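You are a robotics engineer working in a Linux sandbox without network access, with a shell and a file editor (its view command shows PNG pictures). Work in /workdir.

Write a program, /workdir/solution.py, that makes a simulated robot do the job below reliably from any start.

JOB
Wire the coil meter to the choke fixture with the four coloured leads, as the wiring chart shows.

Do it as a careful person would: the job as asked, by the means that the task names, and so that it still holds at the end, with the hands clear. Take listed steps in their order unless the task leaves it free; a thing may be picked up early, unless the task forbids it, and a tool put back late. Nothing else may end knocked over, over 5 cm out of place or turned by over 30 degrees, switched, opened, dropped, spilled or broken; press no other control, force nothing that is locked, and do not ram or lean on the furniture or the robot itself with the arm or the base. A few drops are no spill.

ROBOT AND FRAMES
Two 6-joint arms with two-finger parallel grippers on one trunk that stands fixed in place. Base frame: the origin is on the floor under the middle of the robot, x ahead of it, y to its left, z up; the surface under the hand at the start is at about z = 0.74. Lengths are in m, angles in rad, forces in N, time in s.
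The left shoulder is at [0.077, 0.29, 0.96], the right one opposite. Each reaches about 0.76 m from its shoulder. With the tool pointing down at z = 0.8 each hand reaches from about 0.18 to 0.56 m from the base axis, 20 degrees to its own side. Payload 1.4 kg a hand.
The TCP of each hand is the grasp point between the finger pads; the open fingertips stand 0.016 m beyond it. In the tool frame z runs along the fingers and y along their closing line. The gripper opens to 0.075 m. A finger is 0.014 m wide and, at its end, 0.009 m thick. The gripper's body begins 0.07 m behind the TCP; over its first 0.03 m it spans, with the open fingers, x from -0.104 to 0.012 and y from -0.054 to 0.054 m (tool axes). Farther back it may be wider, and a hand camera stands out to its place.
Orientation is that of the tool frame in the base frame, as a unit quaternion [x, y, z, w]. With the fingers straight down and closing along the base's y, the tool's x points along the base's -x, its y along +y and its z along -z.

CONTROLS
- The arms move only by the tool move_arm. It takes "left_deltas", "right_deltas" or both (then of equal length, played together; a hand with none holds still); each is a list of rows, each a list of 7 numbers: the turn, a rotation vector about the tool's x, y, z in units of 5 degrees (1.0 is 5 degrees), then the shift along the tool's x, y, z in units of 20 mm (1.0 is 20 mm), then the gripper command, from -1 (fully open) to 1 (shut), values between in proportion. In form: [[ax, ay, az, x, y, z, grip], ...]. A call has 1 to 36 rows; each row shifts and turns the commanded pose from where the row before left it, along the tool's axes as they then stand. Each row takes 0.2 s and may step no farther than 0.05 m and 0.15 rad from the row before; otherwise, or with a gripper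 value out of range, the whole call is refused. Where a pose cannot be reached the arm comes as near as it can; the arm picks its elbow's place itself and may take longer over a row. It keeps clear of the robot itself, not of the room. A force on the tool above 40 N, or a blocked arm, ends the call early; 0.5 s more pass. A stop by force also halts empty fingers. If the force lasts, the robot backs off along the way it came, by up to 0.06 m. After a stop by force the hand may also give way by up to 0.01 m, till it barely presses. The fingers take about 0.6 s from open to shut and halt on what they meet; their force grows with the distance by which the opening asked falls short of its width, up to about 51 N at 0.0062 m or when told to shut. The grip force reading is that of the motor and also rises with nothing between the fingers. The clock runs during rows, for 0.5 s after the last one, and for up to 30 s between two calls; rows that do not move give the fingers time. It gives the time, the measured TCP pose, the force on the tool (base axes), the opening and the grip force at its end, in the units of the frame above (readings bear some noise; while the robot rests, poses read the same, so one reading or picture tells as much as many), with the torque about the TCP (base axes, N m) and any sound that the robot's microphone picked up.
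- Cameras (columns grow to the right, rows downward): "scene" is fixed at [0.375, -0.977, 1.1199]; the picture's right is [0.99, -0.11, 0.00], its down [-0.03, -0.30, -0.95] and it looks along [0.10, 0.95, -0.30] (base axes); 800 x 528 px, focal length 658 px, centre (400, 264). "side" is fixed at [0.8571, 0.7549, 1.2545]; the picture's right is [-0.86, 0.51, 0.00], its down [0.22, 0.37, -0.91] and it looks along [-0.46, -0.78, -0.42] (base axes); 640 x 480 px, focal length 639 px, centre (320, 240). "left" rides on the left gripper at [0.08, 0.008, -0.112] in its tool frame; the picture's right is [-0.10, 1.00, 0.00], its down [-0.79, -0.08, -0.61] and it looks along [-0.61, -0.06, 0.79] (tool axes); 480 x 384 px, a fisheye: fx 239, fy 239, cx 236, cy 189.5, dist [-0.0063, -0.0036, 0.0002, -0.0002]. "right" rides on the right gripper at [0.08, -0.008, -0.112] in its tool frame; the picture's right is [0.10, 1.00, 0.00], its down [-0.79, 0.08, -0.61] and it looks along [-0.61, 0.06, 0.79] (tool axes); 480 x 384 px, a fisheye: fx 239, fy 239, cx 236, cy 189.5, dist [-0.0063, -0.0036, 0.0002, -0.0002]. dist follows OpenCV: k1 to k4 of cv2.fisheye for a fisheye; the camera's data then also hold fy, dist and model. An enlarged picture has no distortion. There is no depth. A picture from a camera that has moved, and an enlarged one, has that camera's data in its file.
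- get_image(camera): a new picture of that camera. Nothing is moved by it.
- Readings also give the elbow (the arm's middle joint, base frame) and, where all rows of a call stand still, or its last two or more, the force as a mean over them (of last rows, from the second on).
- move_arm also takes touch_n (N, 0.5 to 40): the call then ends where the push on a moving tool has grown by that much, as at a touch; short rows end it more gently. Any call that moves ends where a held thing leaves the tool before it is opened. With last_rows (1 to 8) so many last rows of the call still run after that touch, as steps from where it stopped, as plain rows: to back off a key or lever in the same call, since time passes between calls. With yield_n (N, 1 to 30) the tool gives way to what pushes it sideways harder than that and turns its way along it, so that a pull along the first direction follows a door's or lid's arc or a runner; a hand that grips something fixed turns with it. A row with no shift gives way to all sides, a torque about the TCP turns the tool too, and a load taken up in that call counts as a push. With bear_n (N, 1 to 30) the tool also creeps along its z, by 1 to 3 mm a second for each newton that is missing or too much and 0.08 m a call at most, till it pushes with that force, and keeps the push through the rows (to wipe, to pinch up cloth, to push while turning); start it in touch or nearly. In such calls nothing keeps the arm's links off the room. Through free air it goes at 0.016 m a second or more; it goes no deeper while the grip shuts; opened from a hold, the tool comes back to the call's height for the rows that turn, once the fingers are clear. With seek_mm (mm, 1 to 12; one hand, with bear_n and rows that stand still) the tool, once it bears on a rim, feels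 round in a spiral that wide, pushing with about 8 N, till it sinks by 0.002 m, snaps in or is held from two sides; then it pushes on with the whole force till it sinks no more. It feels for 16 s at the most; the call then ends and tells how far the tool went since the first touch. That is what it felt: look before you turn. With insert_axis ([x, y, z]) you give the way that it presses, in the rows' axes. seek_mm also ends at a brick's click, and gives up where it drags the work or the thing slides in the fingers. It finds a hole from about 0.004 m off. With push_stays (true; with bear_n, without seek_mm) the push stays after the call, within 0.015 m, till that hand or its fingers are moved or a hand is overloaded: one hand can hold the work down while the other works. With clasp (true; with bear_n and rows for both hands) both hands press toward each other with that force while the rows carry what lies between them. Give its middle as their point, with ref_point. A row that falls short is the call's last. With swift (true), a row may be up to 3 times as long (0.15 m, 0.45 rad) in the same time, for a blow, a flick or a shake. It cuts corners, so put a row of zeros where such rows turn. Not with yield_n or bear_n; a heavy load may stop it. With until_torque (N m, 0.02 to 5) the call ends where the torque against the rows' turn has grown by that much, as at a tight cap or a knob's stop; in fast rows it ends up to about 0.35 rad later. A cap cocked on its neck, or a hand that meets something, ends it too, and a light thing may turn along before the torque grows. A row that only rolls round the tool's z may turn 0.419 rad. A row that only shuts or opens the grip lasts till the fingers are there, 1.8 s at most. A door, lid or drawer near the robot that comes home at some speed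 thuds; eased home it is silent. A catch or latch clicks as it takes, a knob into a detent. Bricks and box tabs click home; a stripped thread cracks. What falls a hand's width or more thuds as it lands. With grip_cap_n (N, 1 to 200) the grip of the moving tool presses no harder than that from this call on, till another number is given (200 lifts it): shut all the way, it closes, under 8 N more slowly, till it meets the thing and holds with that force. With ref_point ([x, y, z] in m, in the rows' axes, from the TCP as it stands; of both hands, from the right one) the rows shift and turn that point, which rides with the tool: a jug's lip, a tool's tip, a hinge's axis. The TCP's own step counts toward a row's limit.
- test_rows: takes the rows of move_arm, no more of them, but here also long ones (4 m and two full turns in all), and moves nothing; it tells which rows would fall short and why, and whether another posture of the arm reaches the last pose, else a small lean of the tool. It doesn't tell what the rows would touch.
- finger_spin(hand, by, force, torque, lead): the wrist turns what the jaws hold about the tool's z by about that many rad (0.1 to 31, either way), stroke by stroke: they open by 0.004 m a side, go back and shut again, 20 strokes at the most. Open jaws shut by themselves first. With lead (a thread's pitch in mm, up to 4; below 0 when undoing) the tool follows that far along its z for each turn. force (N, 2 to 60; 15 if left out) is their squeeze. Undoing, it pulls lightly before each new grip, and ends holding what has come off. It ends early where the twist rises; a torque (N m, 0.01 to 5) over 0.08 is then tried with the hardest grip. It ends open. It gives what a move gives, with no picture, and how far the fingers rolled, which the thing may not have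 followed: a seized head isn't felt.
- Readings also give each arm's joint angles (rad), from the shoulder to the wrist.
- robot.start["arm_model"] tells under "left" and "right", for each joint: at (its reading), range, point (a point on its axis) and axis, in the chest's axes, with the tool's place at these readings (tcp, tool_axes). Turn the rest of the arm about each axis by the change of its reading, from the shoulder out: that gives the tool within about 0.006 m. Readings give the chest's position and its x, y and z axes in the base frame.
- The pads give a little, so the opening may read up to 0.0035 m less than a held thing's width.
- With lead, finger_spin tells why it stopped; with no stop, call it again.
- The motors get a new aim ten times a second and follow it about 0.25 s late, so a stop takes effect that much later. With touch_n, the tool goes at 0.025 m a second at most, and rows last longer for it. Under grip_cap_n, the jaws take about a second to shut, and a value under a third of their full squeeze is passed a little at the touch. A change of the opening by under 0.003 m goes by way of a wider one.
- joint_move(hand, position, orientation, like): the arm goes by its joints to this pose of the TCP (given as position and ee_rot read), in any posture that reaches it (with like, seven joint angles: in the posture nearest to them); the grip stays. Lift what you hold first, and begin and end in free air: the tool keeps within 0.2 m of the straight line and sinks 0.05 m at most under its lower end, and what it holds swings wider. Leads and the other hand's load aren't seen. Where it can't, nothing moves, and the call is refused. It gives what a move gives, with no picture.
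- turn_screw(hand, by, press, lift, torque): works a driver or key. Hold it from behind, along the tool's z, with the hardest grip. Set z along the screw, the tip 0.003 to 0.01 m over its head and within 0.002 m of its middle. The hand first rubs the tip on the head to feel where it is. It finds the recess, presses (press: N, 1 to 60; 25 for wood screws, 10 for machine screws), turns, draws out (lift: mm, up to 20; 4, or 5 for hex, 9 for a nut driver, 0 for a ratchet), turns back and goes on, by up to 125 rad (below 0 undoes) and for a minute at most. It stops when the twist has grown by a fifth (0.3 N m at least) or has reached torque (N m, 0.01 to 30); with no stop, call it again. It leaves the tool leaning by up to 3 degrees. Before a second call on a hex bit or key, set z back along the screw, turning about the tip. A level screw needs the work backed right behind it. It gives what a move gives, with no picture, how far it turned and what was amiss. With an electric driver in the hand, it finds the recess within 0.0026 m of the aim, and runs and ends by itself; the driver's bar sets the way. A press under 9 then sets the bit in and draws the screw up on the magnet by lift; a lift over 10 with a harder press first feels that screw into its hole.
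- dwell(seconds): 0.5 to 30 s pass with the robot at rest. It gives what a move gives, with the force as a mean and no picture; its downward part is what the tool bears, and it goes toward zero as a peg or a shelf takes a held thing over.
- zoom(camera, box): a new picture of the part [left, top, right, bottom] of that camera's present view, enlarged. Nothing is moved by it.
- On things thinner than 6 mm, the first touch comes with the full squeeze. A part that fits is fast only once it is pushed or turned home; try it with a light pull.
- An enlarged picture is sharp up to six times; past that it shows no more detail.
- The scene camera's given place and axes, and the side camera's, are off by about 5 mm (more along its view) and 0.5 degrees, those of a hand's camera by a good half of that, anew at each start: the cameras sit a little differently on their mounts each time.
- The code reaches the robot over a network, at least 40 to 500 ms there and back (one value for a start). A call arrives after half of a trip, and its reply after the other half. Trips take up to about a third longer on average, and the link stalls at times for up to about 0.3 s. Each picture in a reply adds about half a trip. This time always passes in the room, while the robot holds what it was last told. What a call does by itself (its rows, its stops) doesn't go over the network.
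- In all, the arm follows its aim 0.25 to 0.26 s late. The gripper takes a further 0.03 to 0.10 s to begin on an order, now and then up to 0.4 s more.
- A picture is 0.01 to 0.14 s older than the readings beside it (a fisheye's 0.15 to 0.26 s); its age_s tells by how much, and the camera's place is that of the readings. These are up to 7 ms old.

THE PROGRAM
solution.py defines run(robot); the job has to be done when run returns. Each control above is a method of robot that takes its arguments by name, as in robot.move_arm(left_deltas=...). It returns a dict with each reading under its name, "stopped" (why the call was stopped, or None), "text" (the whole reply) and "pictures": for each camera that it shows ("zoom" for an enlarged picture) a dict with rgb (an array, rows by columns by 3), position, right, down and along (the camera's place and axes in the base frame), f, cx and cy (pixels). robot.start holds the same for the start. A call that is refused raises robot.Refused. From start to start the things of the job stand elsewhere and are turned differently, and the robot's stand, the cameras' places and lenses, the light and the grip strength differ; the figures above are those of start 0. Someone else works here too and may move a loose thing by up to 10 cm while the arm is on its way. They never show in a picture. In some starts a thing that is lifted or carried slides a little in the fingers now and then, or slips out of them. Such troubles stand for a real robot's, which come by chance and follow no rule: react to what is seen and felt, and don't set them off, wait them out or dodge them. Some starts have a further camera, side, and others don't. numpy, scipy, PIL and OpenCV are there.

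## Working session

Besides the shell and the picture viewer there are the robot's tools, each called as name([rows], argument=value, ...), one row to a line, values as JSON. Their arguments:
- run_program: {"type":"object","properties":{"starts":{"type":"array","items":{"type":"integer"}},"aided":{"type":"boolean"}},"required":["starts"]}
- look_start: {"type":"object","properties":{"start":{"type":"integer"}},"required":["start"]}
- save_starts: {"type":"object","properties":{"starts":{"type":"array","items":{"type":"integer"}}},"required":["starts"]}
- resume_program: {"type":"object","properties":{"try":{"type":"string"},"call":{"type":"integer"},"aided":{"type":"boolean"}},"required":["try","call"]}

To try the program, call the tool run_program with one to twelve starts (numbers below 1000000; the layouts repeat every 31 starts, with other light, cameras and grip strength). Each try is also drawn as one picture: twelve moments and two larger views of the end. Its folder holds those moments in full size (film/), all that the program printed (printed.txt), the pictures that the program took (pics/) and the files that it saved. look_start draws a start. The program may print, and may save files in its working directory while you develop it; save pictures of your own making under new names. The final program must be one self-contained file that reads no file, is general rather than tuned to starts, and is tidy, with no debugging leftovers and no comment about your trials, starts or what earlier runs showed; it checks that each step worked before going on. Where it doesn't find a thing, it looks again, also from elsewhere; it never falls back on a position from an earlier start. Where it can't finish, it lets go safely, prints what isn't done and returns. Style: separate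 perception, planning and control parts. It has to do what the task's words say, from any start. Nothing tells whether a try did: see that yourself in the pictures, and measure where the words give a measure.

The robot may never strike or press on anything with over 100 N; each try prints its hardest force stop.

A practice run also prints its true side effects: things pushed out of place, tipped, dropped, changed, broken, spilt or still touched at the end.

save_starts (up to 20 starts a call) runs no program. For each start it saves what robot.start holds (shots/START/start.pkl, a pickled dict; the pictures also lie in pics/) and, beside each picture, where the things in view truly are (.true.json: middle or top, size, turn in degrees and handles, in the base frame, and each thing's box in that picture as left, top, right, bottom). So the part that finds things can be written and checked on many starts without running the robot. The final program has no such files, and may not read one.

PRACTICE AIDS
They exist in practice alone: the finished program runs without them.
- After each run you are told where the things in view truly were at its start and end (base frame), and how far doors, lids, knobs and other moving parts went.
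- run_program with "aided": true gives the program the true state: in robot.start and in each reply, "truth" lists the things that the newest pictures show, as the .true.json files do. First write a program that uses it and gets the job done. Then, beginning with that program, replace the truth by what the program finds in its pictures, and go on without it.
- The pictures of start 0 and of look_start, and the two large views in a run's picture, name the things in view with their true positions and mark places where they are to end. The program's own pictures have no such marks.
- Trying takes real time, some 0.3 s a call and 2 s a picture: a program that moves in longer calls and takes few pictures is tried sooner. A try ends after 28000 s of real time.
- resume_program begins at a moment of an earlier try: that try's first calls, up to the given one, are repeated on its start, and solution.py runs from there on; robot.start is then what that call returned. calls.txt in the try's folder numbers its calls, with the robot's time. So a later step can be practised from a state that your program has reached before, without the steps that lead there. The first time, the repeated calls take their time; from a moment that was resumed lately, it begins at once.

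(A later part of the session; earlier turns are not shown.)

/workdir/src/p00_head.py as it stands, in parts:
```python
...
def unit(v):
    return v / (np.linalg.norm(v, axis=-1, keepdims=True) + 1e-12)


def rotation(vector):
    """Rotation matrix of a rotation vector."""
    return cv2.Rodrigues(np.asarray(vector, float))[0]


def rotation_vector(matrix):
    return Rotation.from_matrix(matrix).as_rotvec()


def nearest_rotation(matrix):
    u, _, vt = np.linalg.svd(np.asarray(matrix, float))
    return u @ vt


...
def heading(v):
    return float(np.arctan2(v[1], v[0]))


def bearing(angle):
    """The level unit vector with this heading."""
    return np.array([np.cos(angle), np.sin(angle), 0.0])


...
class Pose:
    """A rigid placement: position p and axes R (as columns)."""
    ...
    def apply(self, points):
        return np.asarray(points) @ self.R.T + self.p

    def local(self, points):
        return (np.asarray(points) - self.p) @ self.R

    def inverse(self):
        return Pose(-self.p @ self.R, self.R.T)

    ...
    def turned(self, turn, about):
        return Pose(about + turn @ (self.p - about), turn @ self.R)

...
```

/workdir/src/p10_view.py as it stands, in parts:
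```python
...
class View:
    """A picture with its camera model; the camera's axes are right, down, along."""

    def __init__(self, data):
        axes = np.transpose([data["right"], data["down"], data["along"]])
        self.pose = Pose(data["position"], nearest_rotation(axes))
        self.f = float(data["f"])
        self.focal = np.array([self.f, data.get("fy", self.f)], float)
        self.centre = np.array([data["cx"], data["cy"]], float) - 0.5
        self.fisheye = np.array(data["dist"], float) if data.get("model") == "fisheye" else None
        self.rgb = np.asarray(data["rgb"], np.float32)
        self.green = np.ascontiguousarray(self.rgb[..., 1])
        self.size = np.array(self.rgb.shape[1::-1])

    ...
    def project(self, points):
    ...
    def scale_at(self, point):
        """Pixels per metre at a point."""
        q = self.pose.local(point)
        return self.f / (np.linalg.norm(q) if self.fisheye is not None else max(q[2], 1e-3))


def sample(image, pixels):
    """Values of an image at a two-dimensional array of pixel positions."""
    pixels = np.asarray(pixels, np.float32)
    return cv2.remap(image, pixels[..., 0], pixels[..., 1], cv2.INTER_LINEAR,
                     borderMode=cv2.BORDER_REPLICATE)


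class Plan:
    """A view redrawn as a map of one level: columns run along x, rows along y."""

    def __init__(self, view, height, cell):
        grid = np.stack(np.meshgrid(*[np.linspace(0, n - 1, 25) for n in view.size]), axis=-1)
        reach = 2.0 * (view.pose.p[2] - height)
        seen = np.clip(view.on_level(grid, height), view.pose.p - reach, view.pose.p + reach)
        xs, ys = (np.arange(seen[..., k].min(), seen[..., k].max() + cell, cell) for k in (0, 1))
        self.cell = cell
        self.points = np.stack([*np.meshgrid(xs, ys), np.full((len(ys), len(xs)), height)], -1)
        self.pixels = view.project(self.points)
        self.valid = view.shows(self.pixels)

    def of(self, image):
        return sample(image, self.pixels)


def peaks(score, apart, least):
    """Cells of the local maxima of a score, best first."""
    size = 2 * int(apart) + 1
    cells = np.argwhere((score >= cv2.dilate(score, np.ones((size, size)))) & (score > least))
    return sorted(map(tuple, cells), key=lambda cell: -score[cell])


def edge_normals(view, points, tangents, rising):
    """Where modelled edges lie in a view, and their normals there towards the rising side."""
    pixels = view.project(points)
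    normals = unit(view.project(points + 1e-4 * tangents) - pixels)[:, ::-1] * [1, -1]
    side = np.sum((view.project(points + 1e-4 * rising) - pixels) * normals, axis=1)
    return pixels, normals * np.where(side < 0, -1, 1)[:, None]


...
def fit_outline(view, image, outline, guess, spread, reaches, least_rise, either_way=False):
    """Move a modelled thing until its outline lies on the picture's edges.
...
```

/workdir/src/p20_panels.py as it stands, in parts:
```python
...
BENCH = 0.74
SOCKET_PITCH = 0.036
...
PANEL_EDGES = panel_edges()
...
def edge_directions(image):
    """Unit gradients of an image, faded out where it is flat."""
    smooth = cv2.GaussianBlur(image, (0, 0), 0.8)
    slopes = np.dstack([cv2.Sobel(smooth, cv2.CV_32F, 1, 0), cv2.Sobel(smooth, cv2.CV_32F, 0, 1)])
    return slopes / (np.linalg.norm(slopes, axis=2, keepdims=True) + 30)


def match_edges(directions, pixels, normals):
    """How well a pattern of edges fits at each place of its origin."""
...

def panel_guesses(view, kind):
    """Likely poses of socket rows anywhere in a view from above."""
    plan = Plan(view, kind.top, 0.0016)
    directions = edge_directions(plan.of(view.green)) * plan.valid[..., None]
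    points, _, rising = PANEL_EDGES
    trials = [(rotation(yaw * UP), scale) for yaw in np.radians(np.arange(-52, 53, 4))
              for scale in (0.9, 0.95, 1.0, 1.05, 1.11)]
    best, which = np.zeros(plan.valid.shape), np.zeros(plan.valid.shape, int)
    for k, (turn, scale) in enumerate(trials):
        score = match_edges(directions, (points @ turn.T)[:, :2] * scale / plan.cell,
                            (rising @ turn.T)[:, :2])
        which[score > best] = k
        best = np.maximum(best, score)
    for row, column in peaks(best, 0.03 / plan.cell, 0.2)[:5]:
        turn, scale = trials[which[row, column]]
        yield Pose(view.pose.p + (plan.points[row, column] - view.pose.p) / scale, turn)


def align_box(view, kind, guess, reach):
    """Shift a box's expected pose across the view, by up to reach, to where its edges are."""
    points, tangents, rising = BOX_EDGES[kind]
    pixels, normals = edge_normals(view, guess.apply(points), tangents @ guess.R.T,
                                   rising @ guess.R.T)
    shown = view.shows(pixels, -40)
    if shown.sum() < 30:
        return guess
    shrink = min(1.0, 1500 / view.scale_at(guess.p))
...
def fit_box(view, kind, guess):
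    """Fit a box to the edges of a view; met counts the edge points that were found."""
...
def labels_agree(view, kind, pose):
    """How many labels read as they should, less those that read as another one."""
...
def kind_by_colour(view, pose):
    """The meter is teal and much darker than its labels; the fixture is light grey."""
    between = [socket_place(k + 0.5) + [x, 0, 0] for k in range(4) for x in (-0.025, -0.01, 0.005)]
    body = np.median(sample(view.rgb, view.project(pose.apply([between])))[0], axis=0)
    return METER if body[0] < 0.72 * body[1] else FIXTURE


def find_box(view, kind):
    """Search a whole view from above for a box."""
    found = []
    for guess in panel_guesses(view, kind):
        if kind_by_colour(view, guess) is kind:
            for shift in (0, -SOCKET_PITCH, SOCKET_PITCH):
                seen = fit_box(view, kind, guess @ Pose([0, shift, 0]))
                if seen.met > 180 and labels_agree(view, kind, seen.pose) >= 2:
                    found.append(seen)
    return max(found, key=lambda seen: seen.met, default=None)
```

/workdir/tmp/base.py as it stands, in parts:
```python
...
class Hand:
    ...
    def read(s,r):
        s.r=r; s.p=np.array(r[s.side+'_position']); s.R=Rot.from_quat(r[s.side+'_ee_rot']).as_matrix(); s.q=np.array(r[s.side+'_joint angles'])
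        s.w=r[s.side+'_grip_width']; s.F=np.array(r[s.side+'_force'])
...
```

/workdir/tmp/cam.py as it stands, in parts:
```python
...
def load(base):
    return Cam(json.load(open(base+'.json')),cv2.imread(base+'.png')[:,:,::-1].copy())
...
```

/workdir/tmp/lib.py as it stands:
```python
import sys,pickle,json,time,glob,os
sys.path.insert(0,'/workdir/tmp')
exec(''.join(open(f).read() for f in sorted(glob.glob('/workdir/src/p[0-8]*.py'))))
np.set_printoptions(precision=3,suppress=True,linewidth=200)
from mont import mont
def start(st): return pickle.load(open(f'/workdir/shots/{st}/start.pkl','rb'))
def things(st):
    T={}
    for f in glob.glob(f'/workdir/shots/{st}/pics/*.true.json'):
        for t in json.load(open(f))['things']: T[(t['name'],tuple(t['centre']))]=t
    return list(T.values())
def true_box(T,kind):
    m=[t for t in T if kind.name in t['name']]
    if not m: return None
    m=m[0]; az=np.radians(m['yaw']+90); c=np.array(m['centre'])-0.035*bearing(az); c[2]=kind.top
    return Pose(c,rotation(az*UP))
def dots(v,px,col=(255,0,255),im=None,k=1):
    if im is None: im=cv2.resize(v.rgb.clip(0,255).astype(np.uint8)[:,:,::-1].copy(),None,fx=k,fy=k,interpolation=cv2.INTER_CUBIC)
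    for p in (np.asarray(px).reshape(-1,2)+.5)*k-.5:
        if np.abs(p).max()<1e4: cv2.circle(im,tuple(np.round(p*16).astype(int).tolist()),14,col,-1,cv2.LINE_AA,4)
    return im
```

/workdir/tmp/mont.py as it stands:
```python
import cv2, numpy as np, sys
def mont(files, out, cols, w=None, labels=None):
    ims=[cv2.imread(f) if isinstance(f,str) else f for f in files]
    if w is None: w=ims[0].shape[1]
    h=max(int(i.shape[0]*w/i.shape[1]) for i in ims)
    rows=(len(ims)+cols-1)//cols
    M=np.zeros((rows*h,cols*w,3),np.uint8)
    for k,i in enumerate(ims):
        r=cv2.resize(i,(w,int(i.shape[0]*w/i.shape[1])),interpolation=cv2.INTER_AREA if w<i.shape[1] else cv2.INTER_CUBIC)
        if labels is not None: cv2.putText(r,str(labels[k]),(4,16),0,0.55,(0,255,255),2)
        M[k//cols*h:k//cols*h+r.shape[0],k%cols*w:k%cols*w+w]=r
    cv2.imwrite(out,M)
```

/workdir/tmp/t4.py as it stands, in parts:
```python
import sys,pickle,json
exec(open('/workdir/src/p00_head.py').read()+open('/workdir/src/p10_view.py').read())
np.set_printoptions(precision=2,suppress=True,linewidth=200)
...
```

```bash
cd /workdir; python - <<'EOF'
s=open('/workdir/src/p10_view.py').read()
s=s.replace('''    def __init__(self, view, height, cell):
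        grid = np.stack(np.meshgrid(*[np.linspace(0, n - 1, 25) for n in view.size]), axis=-1)
        reach = 2.0 * (view.pose.p[2] - height)
''','''    def __init__(self, view, height, cell):
        grid = np.stack(np.meshgrid(*[np.linspace(0, n - 1, 25) for n in view.size]), axis=-1)
        reach = 1.25 * (view.pose.p[2] - height)
''')
s=s.replace('''    def __init__(self, data):
        axes = np.transpose([data["right"], data["down"], data["along"]])
        self.pose = Pose(data["position"], nearest_rotation(axes))
''','''    def __init__(self, data):
        axes = np.transpose([data["right"], data["down"], data["along"]])
        self.pose = Pose(data["position"], nearest_rotation(axes))
''')
open('/workdir/src/p10_view.py','w').write(s)
s=open('/workdir/src/p20_panels.py').read()
a=s.index('def panel_guesses'); b=s.index('def align_box')
s=s[:a]+'''def panel_guesses(view, kind):
    """Likely poses of rows of five sockets anywhere in a view from above."""
    plan = Plan(view, kind.top, 0.0016)
    directions = edge_directions(plan.of(view.green)) * plan.valid[..., None]
    points, _, rising = np.split(PANEL_EDGES, 5, axis=1)[2]
    best, trials = np.zeros(plan.valid.shape, np.float32), np.zeros((*plan.valid.shape, 2))
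    for rough in np.radians(np.arange(-48, 49, 12)):
        turn = rotation(rough * UP)
        single = match_edges(directions, (points @ turn.T)[:, :2] / plan.cell,
                             (rising @ turn.T)[:, :2])
        single = 0.1 * (single + cv2.dilate(single, np.ones((3, 3))))
        for yaw in rough + np.radians([-4.5, -1.5, 1.5, 4.5]):
            for scale in (0.88, 0.92, 0.96, 1.0, 1.04, 1.08, 1.13):
                step = bearing(yaw + np.pi / 2)[1::-1] * SOCKET_PITCH * scale / plan.cell
                score = sum(np.roll(single, np.round(k * step).astype(int), (0, 1))
                            for k in range(-2, 3))
                trials[score > best] = yaw, scale
                best = np.maximum(best, score)
    for cell in peaks(best, 0.03 / plan.cell, 0.2)[:5]:
        yaw, scale = trials[cell]
        yield Pose(view.pose.p + (plan.points[cell] - view.pose.p) / scale, rotation(yaw * UP))


'''+s[b:]
a=s.index('def find_box')
s=s[:a]+'''def find_box(view, kind):
    """Search a whole view from above for a box; it may be out by a socket or two."""
    found = [fit_box(view, kind, guess) for guess in panel_guesses(view, kind)
             if kind_by_colour(view, guess) is kind]
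    return max((seen for seen in found if seen.met > 150), key=lambda seen: seen.met, default=None)


def measure_box(view, kind, guess, reach):
    """Fit a box near its expected pose, with the labels telling which socket is which."""
    first = fit_box(view, kind, align_box(view, kind, guess, reach))
    for shift in (0, 1, -1, 2, -2):
        pose = first.pose @ Pose([0, shift * SOCKET_PITCH, 0])
        if first.met > 60 and labels_agree(view, kind, pose) >= 1:
            return fit_box(view, kind, pose) if shift else first
    return None
'''
open('/workdir/src/p20_panels.py','w').write(s)
EOF
cat > src/p30_plugs.py <<'EOF'


# ======================================================================
# Perception: the fingers
# ======================================================================

# A finger's outline as its camera sees it: tool x, distance out from the pad, tool z.
FINGER_CORNERS = 1e-3 * np.array([[7.6, 15.95, -36.2], [5.9, 7.47, -11.35], [6.2, 2.58, 14.8],
                                  [6.2, 0, 14.8], [-6.7, 0, 14.8], [-28, 0, -15.2]])


def finger_edges(opening):
    edges = []
    for side in (-1, 1):
        corners = (FINGER_CORNERS + [0, opening / 2, 0]) * [1, side, 1]
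        for k, count, out in ((0, 16, (0, side, 0)), (1, 16, (0, side, 0)), (2, 3, (0, 0, 1)),
                              (4, 16, (0, -side, 0))):
            run = corners[k + 1] - corners[k]
            edges += [(corners[k] + share * run, unit(run), out)
                      for share in np.linspace(0, 1, count + 4)[2:-2]]
    return np.array(edges).transpose(1, 0, 2)


def locate_camera(view, opening):
    """Where a hand camera truly sits, from its view of the fingers (all in the tool frame)."""
    points, tangents, rising = finger_edges(opening)
    image = 50 * np.log(view.rgb.max(axis=2) + 15)
    _, normals = edge_normals(view, points, tangents, rising)
    ahead, sideways = unit(-view.pose.p), np.array([0.0, 1.0, 0.0])
    grid = np.stack(np.meshgrid(np.arange(-18, 19, 2), *[np.arange(-12, 13)] * 2), axis=-1)
    shifts = 1e-3 * grid.reshape(-1, 3) @ [ahead, np.cross(ahead, sideways), sideways]
    pixels = view.project(points + shifts[:, None])
    smooth = cv2.GaussianBlur(image, (0, 0), 1.5)
    contrast = sample(smooth, pixels + 2.5 * normals) - sample(smooth, pixels - 2.5 * normals)
    guess = Pose(shifts[np.clip(contrast, -20, 20).mean(axis=1).argmax()])
    fit = fit_outline(view, image,
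                      lambda pose: (pose.apply(points), tangents, rising, np.ones(len(points))),
                      guess, [0.01] * 3 + [1e-5] * 3, [4, 3, 2, 1.5], 4)
    return view.pose.p - fit.pose.p if fit.met.mean() > 0.55 else None


# ======================================================================
# Perception: the plugs
# ======================================================================

# A plug's frame: origin where the pin leaves the body, z along the pin.
PLUG_RADIUS, PLUG_LENGTH, PIN_RADIUS, PIN_LENGTH, SLEEVE_LENGTH = 0.00625, 0.03, 0.002, 0.014, 0.0095
COLOURS = ("red", "yellow", "blue", "green")


def tint(rgb, colour):
    """How strongly pixels have a lead's colour: about 50 on the lead, under 10 elsewhere."""
    r, g, b = np.moveaxis(rgb, -1, 0)
    excess = {"red": r - np.maximum(g, b) - 1.5 * np.maximum(g - b, 0),
              "yellow": np.minimum(r, g) - b - np.abs(r - g),
              "blue": b - np.maximum(r, g),
              "green": 1.3 * (g - np.maximum(r, b))}[colour]
    return (100 * np.maximum(excess, 0) / (np.maximum(np.maximum(r, g), b) + 15)).astype(np.float32)


def coloured(rgb, colour):
    """From 0 to 1: whether pixels belong to a lead of this colour."""
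    return np.clip((tint(rgb, colour) - 12) / 16, 0, 1)


def lying_plug(place, pin_heading):
    """The pose of a plug on its side, with x upwards."""
    pin = bearing(pin_heading)
    return Pose(place, np.column_stack([UP, np.cross(pin, UP), pin]))


def plug_outline(eye, pose):
    """The silhouette of a plug's body and sleeve as seen from the eye."""
    eye = pose.local(eye)
    distance = np.hypot(*eye[:2])
    near, side = bearing(heading(eye)), bearing(heading(eye) + np.pi / 2)
    edges = []
    for sign in (-1, 1):
        for z in np.linspace(-0.002, 0.002 - PLUG_LENGTH, 18):
            out = sign * side + near * PLUG_RADIUS / distance
            edges.append((PLUG_RADIUS * out + z * UP, UP, -out))
        for share in np.linspace(0.25, 0.85, 4):
            edges.append((sign * side * (0.0038 - 0.0012 * share)
                          - (PLUG_LENGTH + share * SLEEVE_LENGTH) * UP, UP, -sign * side))
        for z, outwards, shares in ((0, 1, np.linspace(0.45, 0.85, 6)),
                                    (-PLUG_LENGTH, -1, np.linspace(0.72, 0.88, 3))):
            half = -near if outwards * (eye[2] - z) > 0 else near
            for share in shares:
                out = sign * share * side + np.sqrt(1 - share ** 2) * half
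                edges.append((PLUG_RADIUS * out + z * UP, np.cross(UP, out), -outwards * UP))
    points, tangents, rising = np.array(edges).transpose(1, 0, 2)
    return pose.apply(points), tangents @ pose.R.T, rising @ pose.R.T, np.ones(len(points))


def fit_plug(view, colour, guess, spread, reach=0.0025):
    """Fit a plug to its colour's edges first, and then to the sharper edges of brightness."""
    def outline(pose):
        return plug_outline(view.pose.p, pose)

    wide = max(3.0, reach * view.scale_at(guess.p))
    fit = fit_outline(view, tint(view.rgb, colour), outline, guess, spread,
                      [wide, 0.7 * wide, max(0.4 * wide, 2.5), 2.5], 2.0)
    if view.scale_at(guess.p) > 3000:
        sharp = 50 * np.log(view.rgb @ np.float32([0.3, 0.59, 0.11]) + 15)
        fit = fit._replace(pose=fit_outline(view, sharp, outline, fit.pose,
                                            np.minimum(spread, [0.0006] * 3 + [0.02] * 3),
                                            [2, 1.5], 2.5, either_way=True).pose)
    return fit


def plug_patch():
    """Points in a plug's y-z plane with weights: positive where its colour is, else negative."""
    def block(ys, zs, weight):
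        y, z = (v.ravel() for v in np.meshgrid(ys, zs))
        return np.column_stack([0 * y, y, z, np.full(len(y), weight / len(y))])

    return np.vstack([
        block(np.linspace(-0.0045, 0.0045, 7), np.linspace(-0.028, -0.002, 18), 0.85),
        block([-0.001, 0, 0.001], np.linspace(-0.044, -0.032, 9), 0.15),
        block(np.linspace(-0.005, 0.005, 7), np.linspace(0.003, 0.013, 8), -0.4),
        block([-0.0115, -0.01, 0.01, 0.0115], np.linspace(-0.028, -0.002, 14), -0.4),
        block([-0.0075, -0.006, 0.006, 0.0075], np.linspace(-0.042, -0.034, 6), -0.2)])


PLUG_PATCH = plug_patch()


def plug_likeness(view, mask, poses):
    """From 0 to 1: how well a colour mask shows a plug at each pose, seen from its x side."""
    pixels = view.project([pose.apply(PLUG_PATCH[:, :3]) for pose in poses])
    return sample(mask, pixels) @ PLUG_PATCH[:, 3]


def plug_guesses(view, colour, level):
    """Likely poses of plugs that lie on a level anywhere in a view from above."""
    plan = Plan(view, level + PLUG_RADIUS, 0.00125)
    mask = plan.of(coloured(view.rgb, colour)) * plan.valid
    thick = cv2.GaussianBlur(mask, (0, 0), 0.0035 / plan.cell)
    cells = np.argwhere(thick > 0.55)
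    if not len(cells):
        return []
    cells = cells[::1 + len(cells) // 4000]
    headings = np.radians(np.arange(0, 360, 7.5))
    scores = []
    for pin in headings:
        offsets = lying_plug(bearing(pin) * PLUG_LENGTH / 2, pin).apply(PLUG_PATCH[:, :3])
        scores.append(sample(mask, cells[:, None, ::-1] + offsets[:, :2] / plan.cell)
                      @ PLUG_PATCH[:, 3])
    best, pins = np.zeros(mask.shape), np.zeros(mask.shape)
    best[tuple(cells.T)] = np.max(scores, axis=0)
    pins[tuple(cells.T)] = headings[np.argmax(scores, axis=0)]
    return [(best[cell], lying_plug(plan.points[cell] + bearing(pins[cell]) * PLUG_LENGTH / 2,
                                    pins[cell]))
            for cell in peaks(best, 0.007 / plan.cell, 0.55)[:6]]


def find_held_plug(view, colour, guess):
    """The plug between the fingers, which may have slid or swung there; None if it is gone."""
    middle = guess.apply([0, 0, -0.012])
    poses = [guess.turned(rotation(swing * guess.R[:, 1]), middle) @ Pose([0, aside, slide])
             for swing in np.radians([0, -15, 15, -30, 30, -45, 45])
             for slide in np.arange(-0.016, 0.0161, 0.001) for aside in (0, -0.001, 0.001)]
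    cost = np.array([0.1 * guess.gap(pose)[1] + 2 * guess.gap(pose)[0] for pose in poses])
    likeness = plug_likeness(view, coloured(view.rgb, colour), poses) - cost
    if likeness.max() < 0.45:
        return None
    pose = poses[likeness.argmax()]
    moved = guess.gap(pose)[0] > 0.0025 or guess.gap(pose)[1] > 0.1
    fit = fit_plug(view, colour, pose,
                   [0.003 if moved else 0.0005, 0.002, 0.004, 0.03, 0.2 if moved else 0.04, 1e-4])
    return fit.pose if fit.met.mean() > 0.4 else None
EOF
cat > tmp/t8.py <<'EOF'
from lib import *
def tool_view(d,p,R):
    v=View(d); v.pose=Pose(p,R).inverse()@v.pose; return v
off=pickle.load(open('off.pkl','rb'))
cam={}
for run in ('004_start0','004_start2','004_start21','005_start10','005_start27'):
    st=int(run.split('start')[1])
    for tag,side,p,R,q,w,r in pickle.load(open(f'../runs/{run}/log.pkl','rb')):
        if 'zoom' in r['pictures'] and tag!='fixed' and w>0.03:
            v=tool_view(r['pictures']['zoom'],p,R); t=time.time(); c=locate_camera(v,w)
            print(st,side,tag,round(v.f),w,None if c is None else (c*1000).round(1),f'{time.time()-t:.2f}')
            if c is not None: cam.setdefault((st,side),c)
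tiles=[]
for run,st in (('004_start2',2),('004_start21',21),('006_start2',2)):
    held=None
    for tag,side,p,R,q,w,r in pickle.load(open(f'../runs/{run}/log.pkl','rb')):
        if 'zoom' not in r['pictures']: continue
        v=tool_view(r['pictures']['zoom'],p,R); v.pose.p=cam[(st,side)]
        if w>0.02:
            v.pose=Pose(p,R)@v.pose; t=time.time(); G=plug_guesses(v,'blue',BENCH)
            for sc,g in G[:1]:
                f=fit_plug(v,'blue',g,[.01,.005,.005,.2,.03,1e-4])
                print(run,tag,round(sc,2),len(G),(g.p*1000).round(1),(f.pose.p*1000).round(1),np.degrees(heading(f.pose.R[:,2])).round(1),f.met.mean().round(2),f'{time.time()-t:.2f}')
                tiles.append(dots(v,v.project(plug_outline(v.pose.p,f.pose)[0])))
        else:
            a=np.radians(60); z=np.array([np.sin(a),0,np.cos(a)]); x=np.array([np.cos(a),0,-np.sin(a)])
            g=Pose(np.array([-0.0067,0,0.0148])+0.0063*x+0.019*z,np.column_stack([x,np.cross(z,x),z])); t=time.time()
            h=find_held_plug(v,'blue',g)
            if h is None: print(run,tag,None); continue
            f=fit_plug(v,'blue',h,[.01,.002,.004,.03,.2,1e-4])
            print(run,tag,round(v.f),(g.local(h.p)*1000).round(2),np.degrees(rotation_vector(g.R.T@h.R)).round(1),'free',(g.local(f.pose.p)*1000).round(2),np.degrees(rotation_vector(g.R.T@f.pose.R)).round(1),f.met.mean().round(2),f'{time.time()-t:.2f}')
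            tiles.append(dots(v,np.vstack([v.project(plug_outline(v.pose.p,h)[0]),v.project(h.apply([[0,0,PIN_LENGTH]]))])))
mont([tiles[i] for i in (0,1,3,5,7,11,14,15)],'a.png',4)
EOF
cd tmp; python t8.py
```

```text
0 left above 661 0.0353 [  79.     6.7 -109.8] 0.31
0 left low 914 0.0353 [  79.     6.9 -110. ] 0.15
0 left touch 914 0.0353 [  79.1    6.9 -109.9] 0.14
2 left above 661 0.0351 [  81.     8.  -111.5] 0.15
2 left low 914 0.0351 [  80.9    7.8 -111.3] 0.13
2 left touch 914 0.0351 [  80.9    7.8 -111.3] 0.14
21 left above 661 0.0349 [  80.5    6.6 -112.3] 0.13
21 left low 914 0.0349 [  80.     6.6 -112.7] 0.13
21 left touch 914 0.0349 [  80.     6.7 -112.4] 0.14
10 left coil meter 351 0.075 [  81.3    9.7 -114.8] 0.16
10 left coil meter 321 0.075 [  81.1    9.5 -114.7] 0.13
10 left coil meter 316 0.075 [  81.5    9.6 -114.1] 0.13
10 left coil meter 306 0.075 [  81.4    9.2 -114.5] 0.13
10 left coil meter 306 0.075 [  81.5    9.1 -114.8] 0.15
10 right choke fixture 357 0.0748 [  83.8   -6.2 -109.9] 0.14
10 right choke fixture 327 0.0748 [  83.7   -6.3 -109.9] 0.22
10 right choke fixture 321 0.0748 [  83.8   -6.2 -109.8] 0.14
10 right choke fixture 305 0.0748 [  83.6   -6.4 -110.1] 0.14
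10 right choke fixture 304 0.0748 [  83.7   -6.7 -109.9] 0.17
27 left coil meter 358 0.075 [  81.9    7.3 -112. ] 0.17
27 left coil meter 317 0.075 [  81.6    7.6 -112. ] 0.15
27 left coil meter 318 0.075 [  81.6    7.3 -112. ] 0.14
27 left coil meter 305 0.075 [  81.5    7.6 -112.1] 0.13
27 left coil meter 303 0.075 [  81.7    7.9 -111.9] 0.13
27 right choke fixture 356 0.0752 [  84.    -8.4 -116.4] 0.14
27 right choke fixture 315 0.0752 [  84.2   -8.3 -116.1] 0.14
27 right choke fixture 334 0.0752 [  84.    -8.4 -116.2] 0.14
27 right choke fixture 306 0.0752 [  83.9   -8.8 -116.1] 0.13
27 right choke fixture 306 0.0752 [  84.    -8.3 -116.3] 0.14
004_start2 above 1.0 1 [248.1 368.9 746.2] [247.3 369.4 752. ] -173.7 0.9 0.08
004_start2 low 0.95 2 [249.8 365.3 746.2] [248.4 365.6 750.5] -173.7 0.68 0.09
004_start2 touch 0.96 1 [249.7 364.6 746.2] [248.4 365.9 753.3] -173.6 0.71 0.07
004_start2 closed 914 [-0.03  0.64  0.22] [ 0.6 -1.1 -0. ] free [-6.53  0.21  0.15] [ 0.7 -5.2 -0. ] 0.61 0.25
004_start2 lifted 914 [-0.45  0.34  0.23] [ 0.4  0.3 -0. ] free [-5.25  0.25  0.33] [-0.4  6.4  0. ] 0.6 0.25
004_start2 hover 392 [-0.17  0.71  1.28] [ 0.4  1.8 -0. ] free [-1.57  0.58  1.14] [-0.1  6.6  0. ] 0.68 0.24
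004_start2 hover2 392 [-0.17  0.34  0.96] [-0.9  2.  -0. ] free [-2.37  0.11  0.89] [-1.2  5.5 -0. ] 0.71 0.23
004_start2 hover2 1086 [-0.37  0.15  0.42] [-0.3  0.9 -0. ] free [-3.62  0.08  0.49] [-0.6  5.6 -0. ] 0.52 0.25
004_start21 above 1.0 2 [277.4 321.3 746.2] [277.6 320.8 751. ] -178.4 0.92 0.10
004_start21 low 1.0 4 [277.8 323.9 746.2] [278.7 323.1 750.2] -178.8 0.87 0.07
004_start21 touch 1.0 2 [277.8 325.1 746.2] [278.9 324.8 750.9] -179.0 0.9 0.06
004_start21 closed 914 [-0.18  0.87 -1.54] [-1.  -0.8 -0. ] free [-9.26  0.55 -1.32] [-1.  -2.4  0. ] 0.58 0.26
004_start21 lifted 914 [-0.24  0.38 -1.29] [-0.5  0.7 -0. ] free [-7.87  0.24 -1.02] [-0.9  0.2  0. ] 0.61 0.30
004_start21 hover 392 [-0.11  0.71 -0.8 ] [-0.5  0.7  0. ] free [-5.43  0.29 -0.54] [-0.6  1.3 -0. ] 0.68 0.31
004_start21 hover2 392 [-0.09  0.56 -1.33] [0.1 0.5 0. ] free [-7.05  0.12 -1.14] [-0.3 -0.3  0. ] 0.73 0.29
004_start21 hover2 1086 [-0.26  0.28 -1.58] [ 0.3  0.8 -0. ] free [-4.87  0.26 -1.25] [-0.2  1.8  0. ] 0.47 0.27
006_start2 start 646 [-0.12  0.23  0.51] [-0.2  0.8  0. ] free [-2.77  0.2   0.64] [-0.8  4.6 -0. ] 0.58 0.32
006_start2 tilt 646 [-0.31  0.45  0.73] [-0.3  1.3 -0. ] free [-2.42  0.31  0.72] [-0.2 -0.3  0. ] 0.56 0.37
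006_start2 align 646 [-0.26  1.05  0.74] [-0.4  0.9 -0. ] free [-1.79  0.95  0.72] [-0.3 -0.2  0. ] 0.61 0.30
006_start2 seek 646 [-0.09  0.84  0.49] [-0.7  0.4  0. ] free [-4.38  0.53  0.75] [-0.9  0.8 -0. ] 0.66 0.27
006_start2 rest 646 [-0.21  0.67  0.53] [-0.5  0.8  0. ] free [-3.33  0.57  0.78] [-0.9  2.   0. ] 0.63 0.35
```

View /workdir/tmp/a.png

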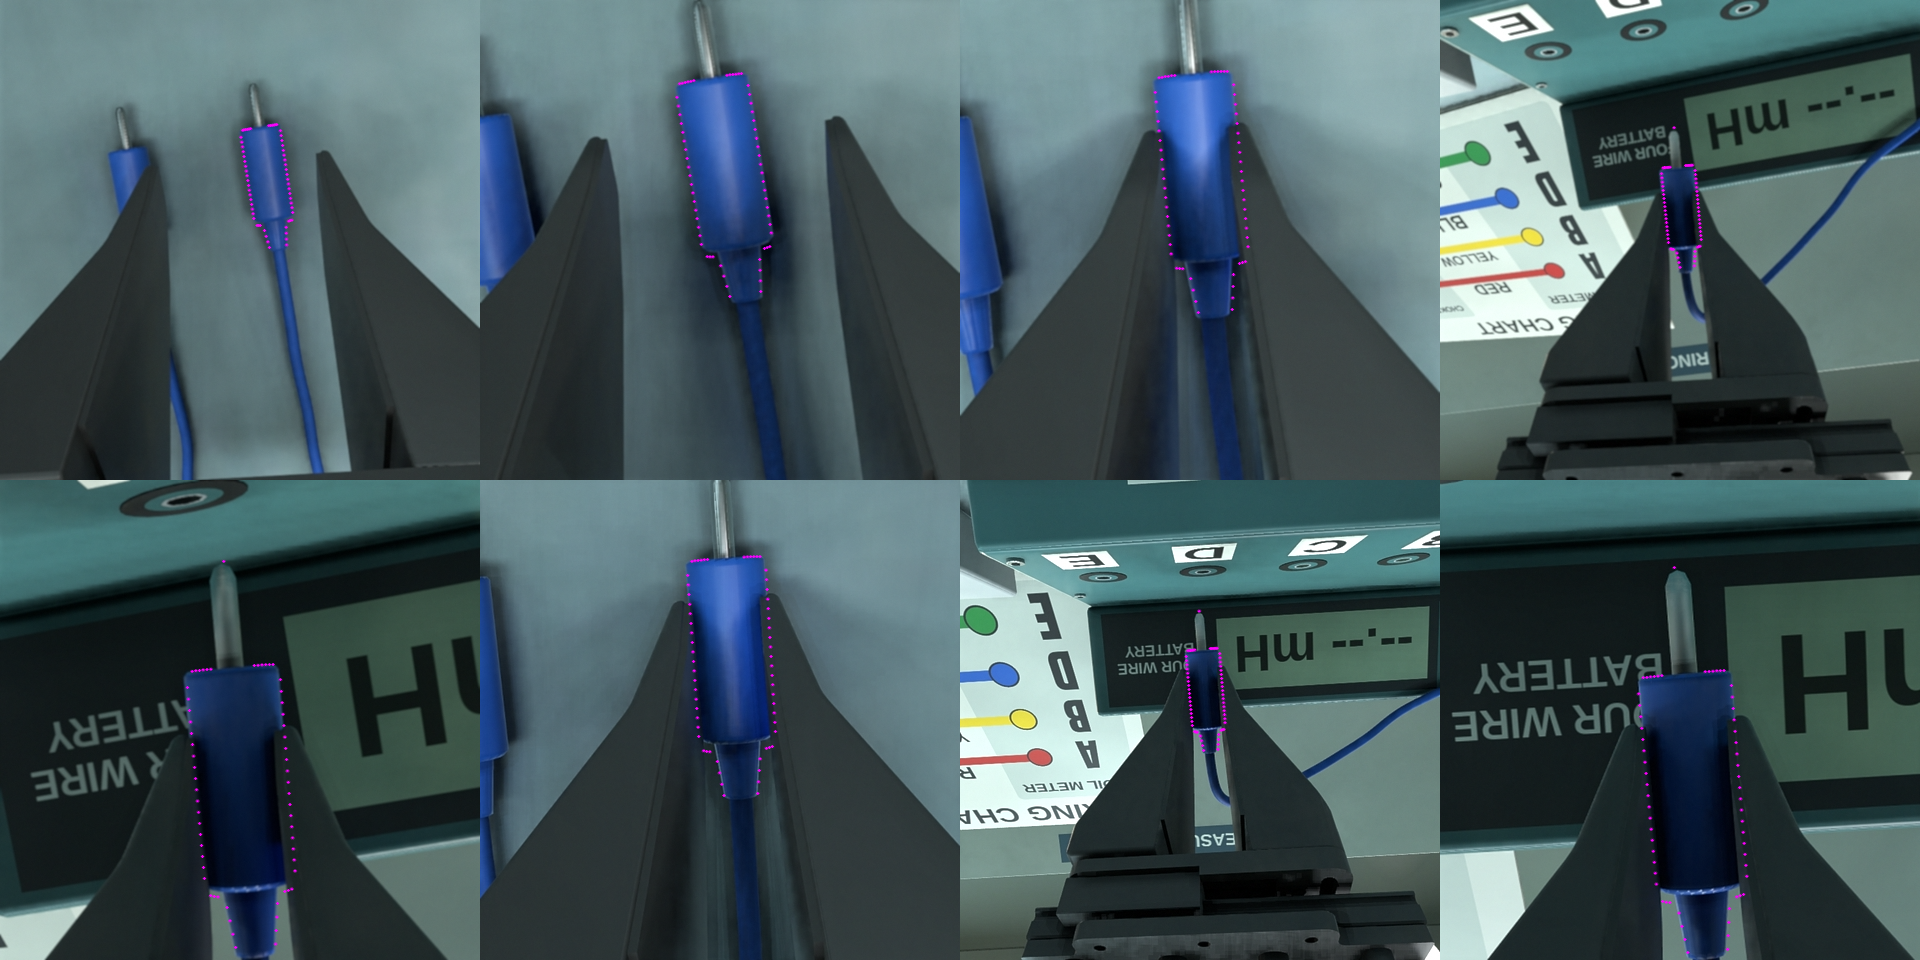

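```bash
cd /workdir/tmp; cat > t9.py <<'EOF'
from lib import *
def tool_view(d,p,R):
    v=View(d); v.pose=Pose(p,R).inverse()@v.pose; return v
cam={2:np.array([80.9,7.8,-111.3])/1000,21:np.array([80,6.7,-112.4])/1000}
tiles=[]
for run,st,tags in (('004_start2',2,('touch','lifted','hover2')),('004_start21',21,('touch','lifted','hover2'))):
    for tag,side,p,R,q,w,r in pickle.load(open(f'../runs/{run}/log.pkl','rb')):
        if 'zoom' not in r['pictures'] or tag not in tags: continue
        v=tool_view(r['pictures']['zoom'],p,R); v.pose.p=cam[st]
        if v.f<900: continue
        a=np.radians(60); z=np.array([np.sin(a),0,np.cos(a)]); x=np.array([np.cos(a),0,-np.sin(a)])
        g=Pose(np.array([-0.0067,0,0.0148])+0.0063*x+0.019*z,np.column_stack([x,np.cross(z,x),z]))
        if tag=='touch':
            v.pose=Pose(p,R)@v.pose; g=plug_guesses(v,'blue',BENCH+0.0055)[0][1]
            h=fit_plug(v,'blue',g,[.0001,.005,.005,.2,.003,1e-4]).pose
        else: h=find_held_plug(v,'blue',g)
        s,y=np.meshgrid(0.016-(np.arange(1800)+.5)/30000,(np.arange(540)-269.5)/30000)
        im=sample(v.rgb,v.project(h.apply(np.stack([0*s,y,s],-1))))
        im=(255*(im/255)**0.7).astype(np.uint8)[:,:,::-1].copy()
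        for k in range(0,1800,30):
            cv2.line(im,(k,0),(k,14),(0,255,255))
            if (k//30-16)%5==0: cv2.putText(im,str(16-k//30),(k-8,36),0,.7,(0,255,255),2); cv2.line(im,(k,40),(k,540),(0,255,255))
        for k in range(0,540,30): cv2.line(im,(0,k),(14,k),(0,255,255))
        cv2.putText(im,f'{st} {tag} eye {(h.local(v.pose.p)*1000).round()}',(20,520),0,1,(0,255,255),2)
        tiles.append(im)
mont([tiles[i] for i in (0,2,3,5)],'a.png',1,1500)
EOF
python t9.py
```

```text
(no output)
```

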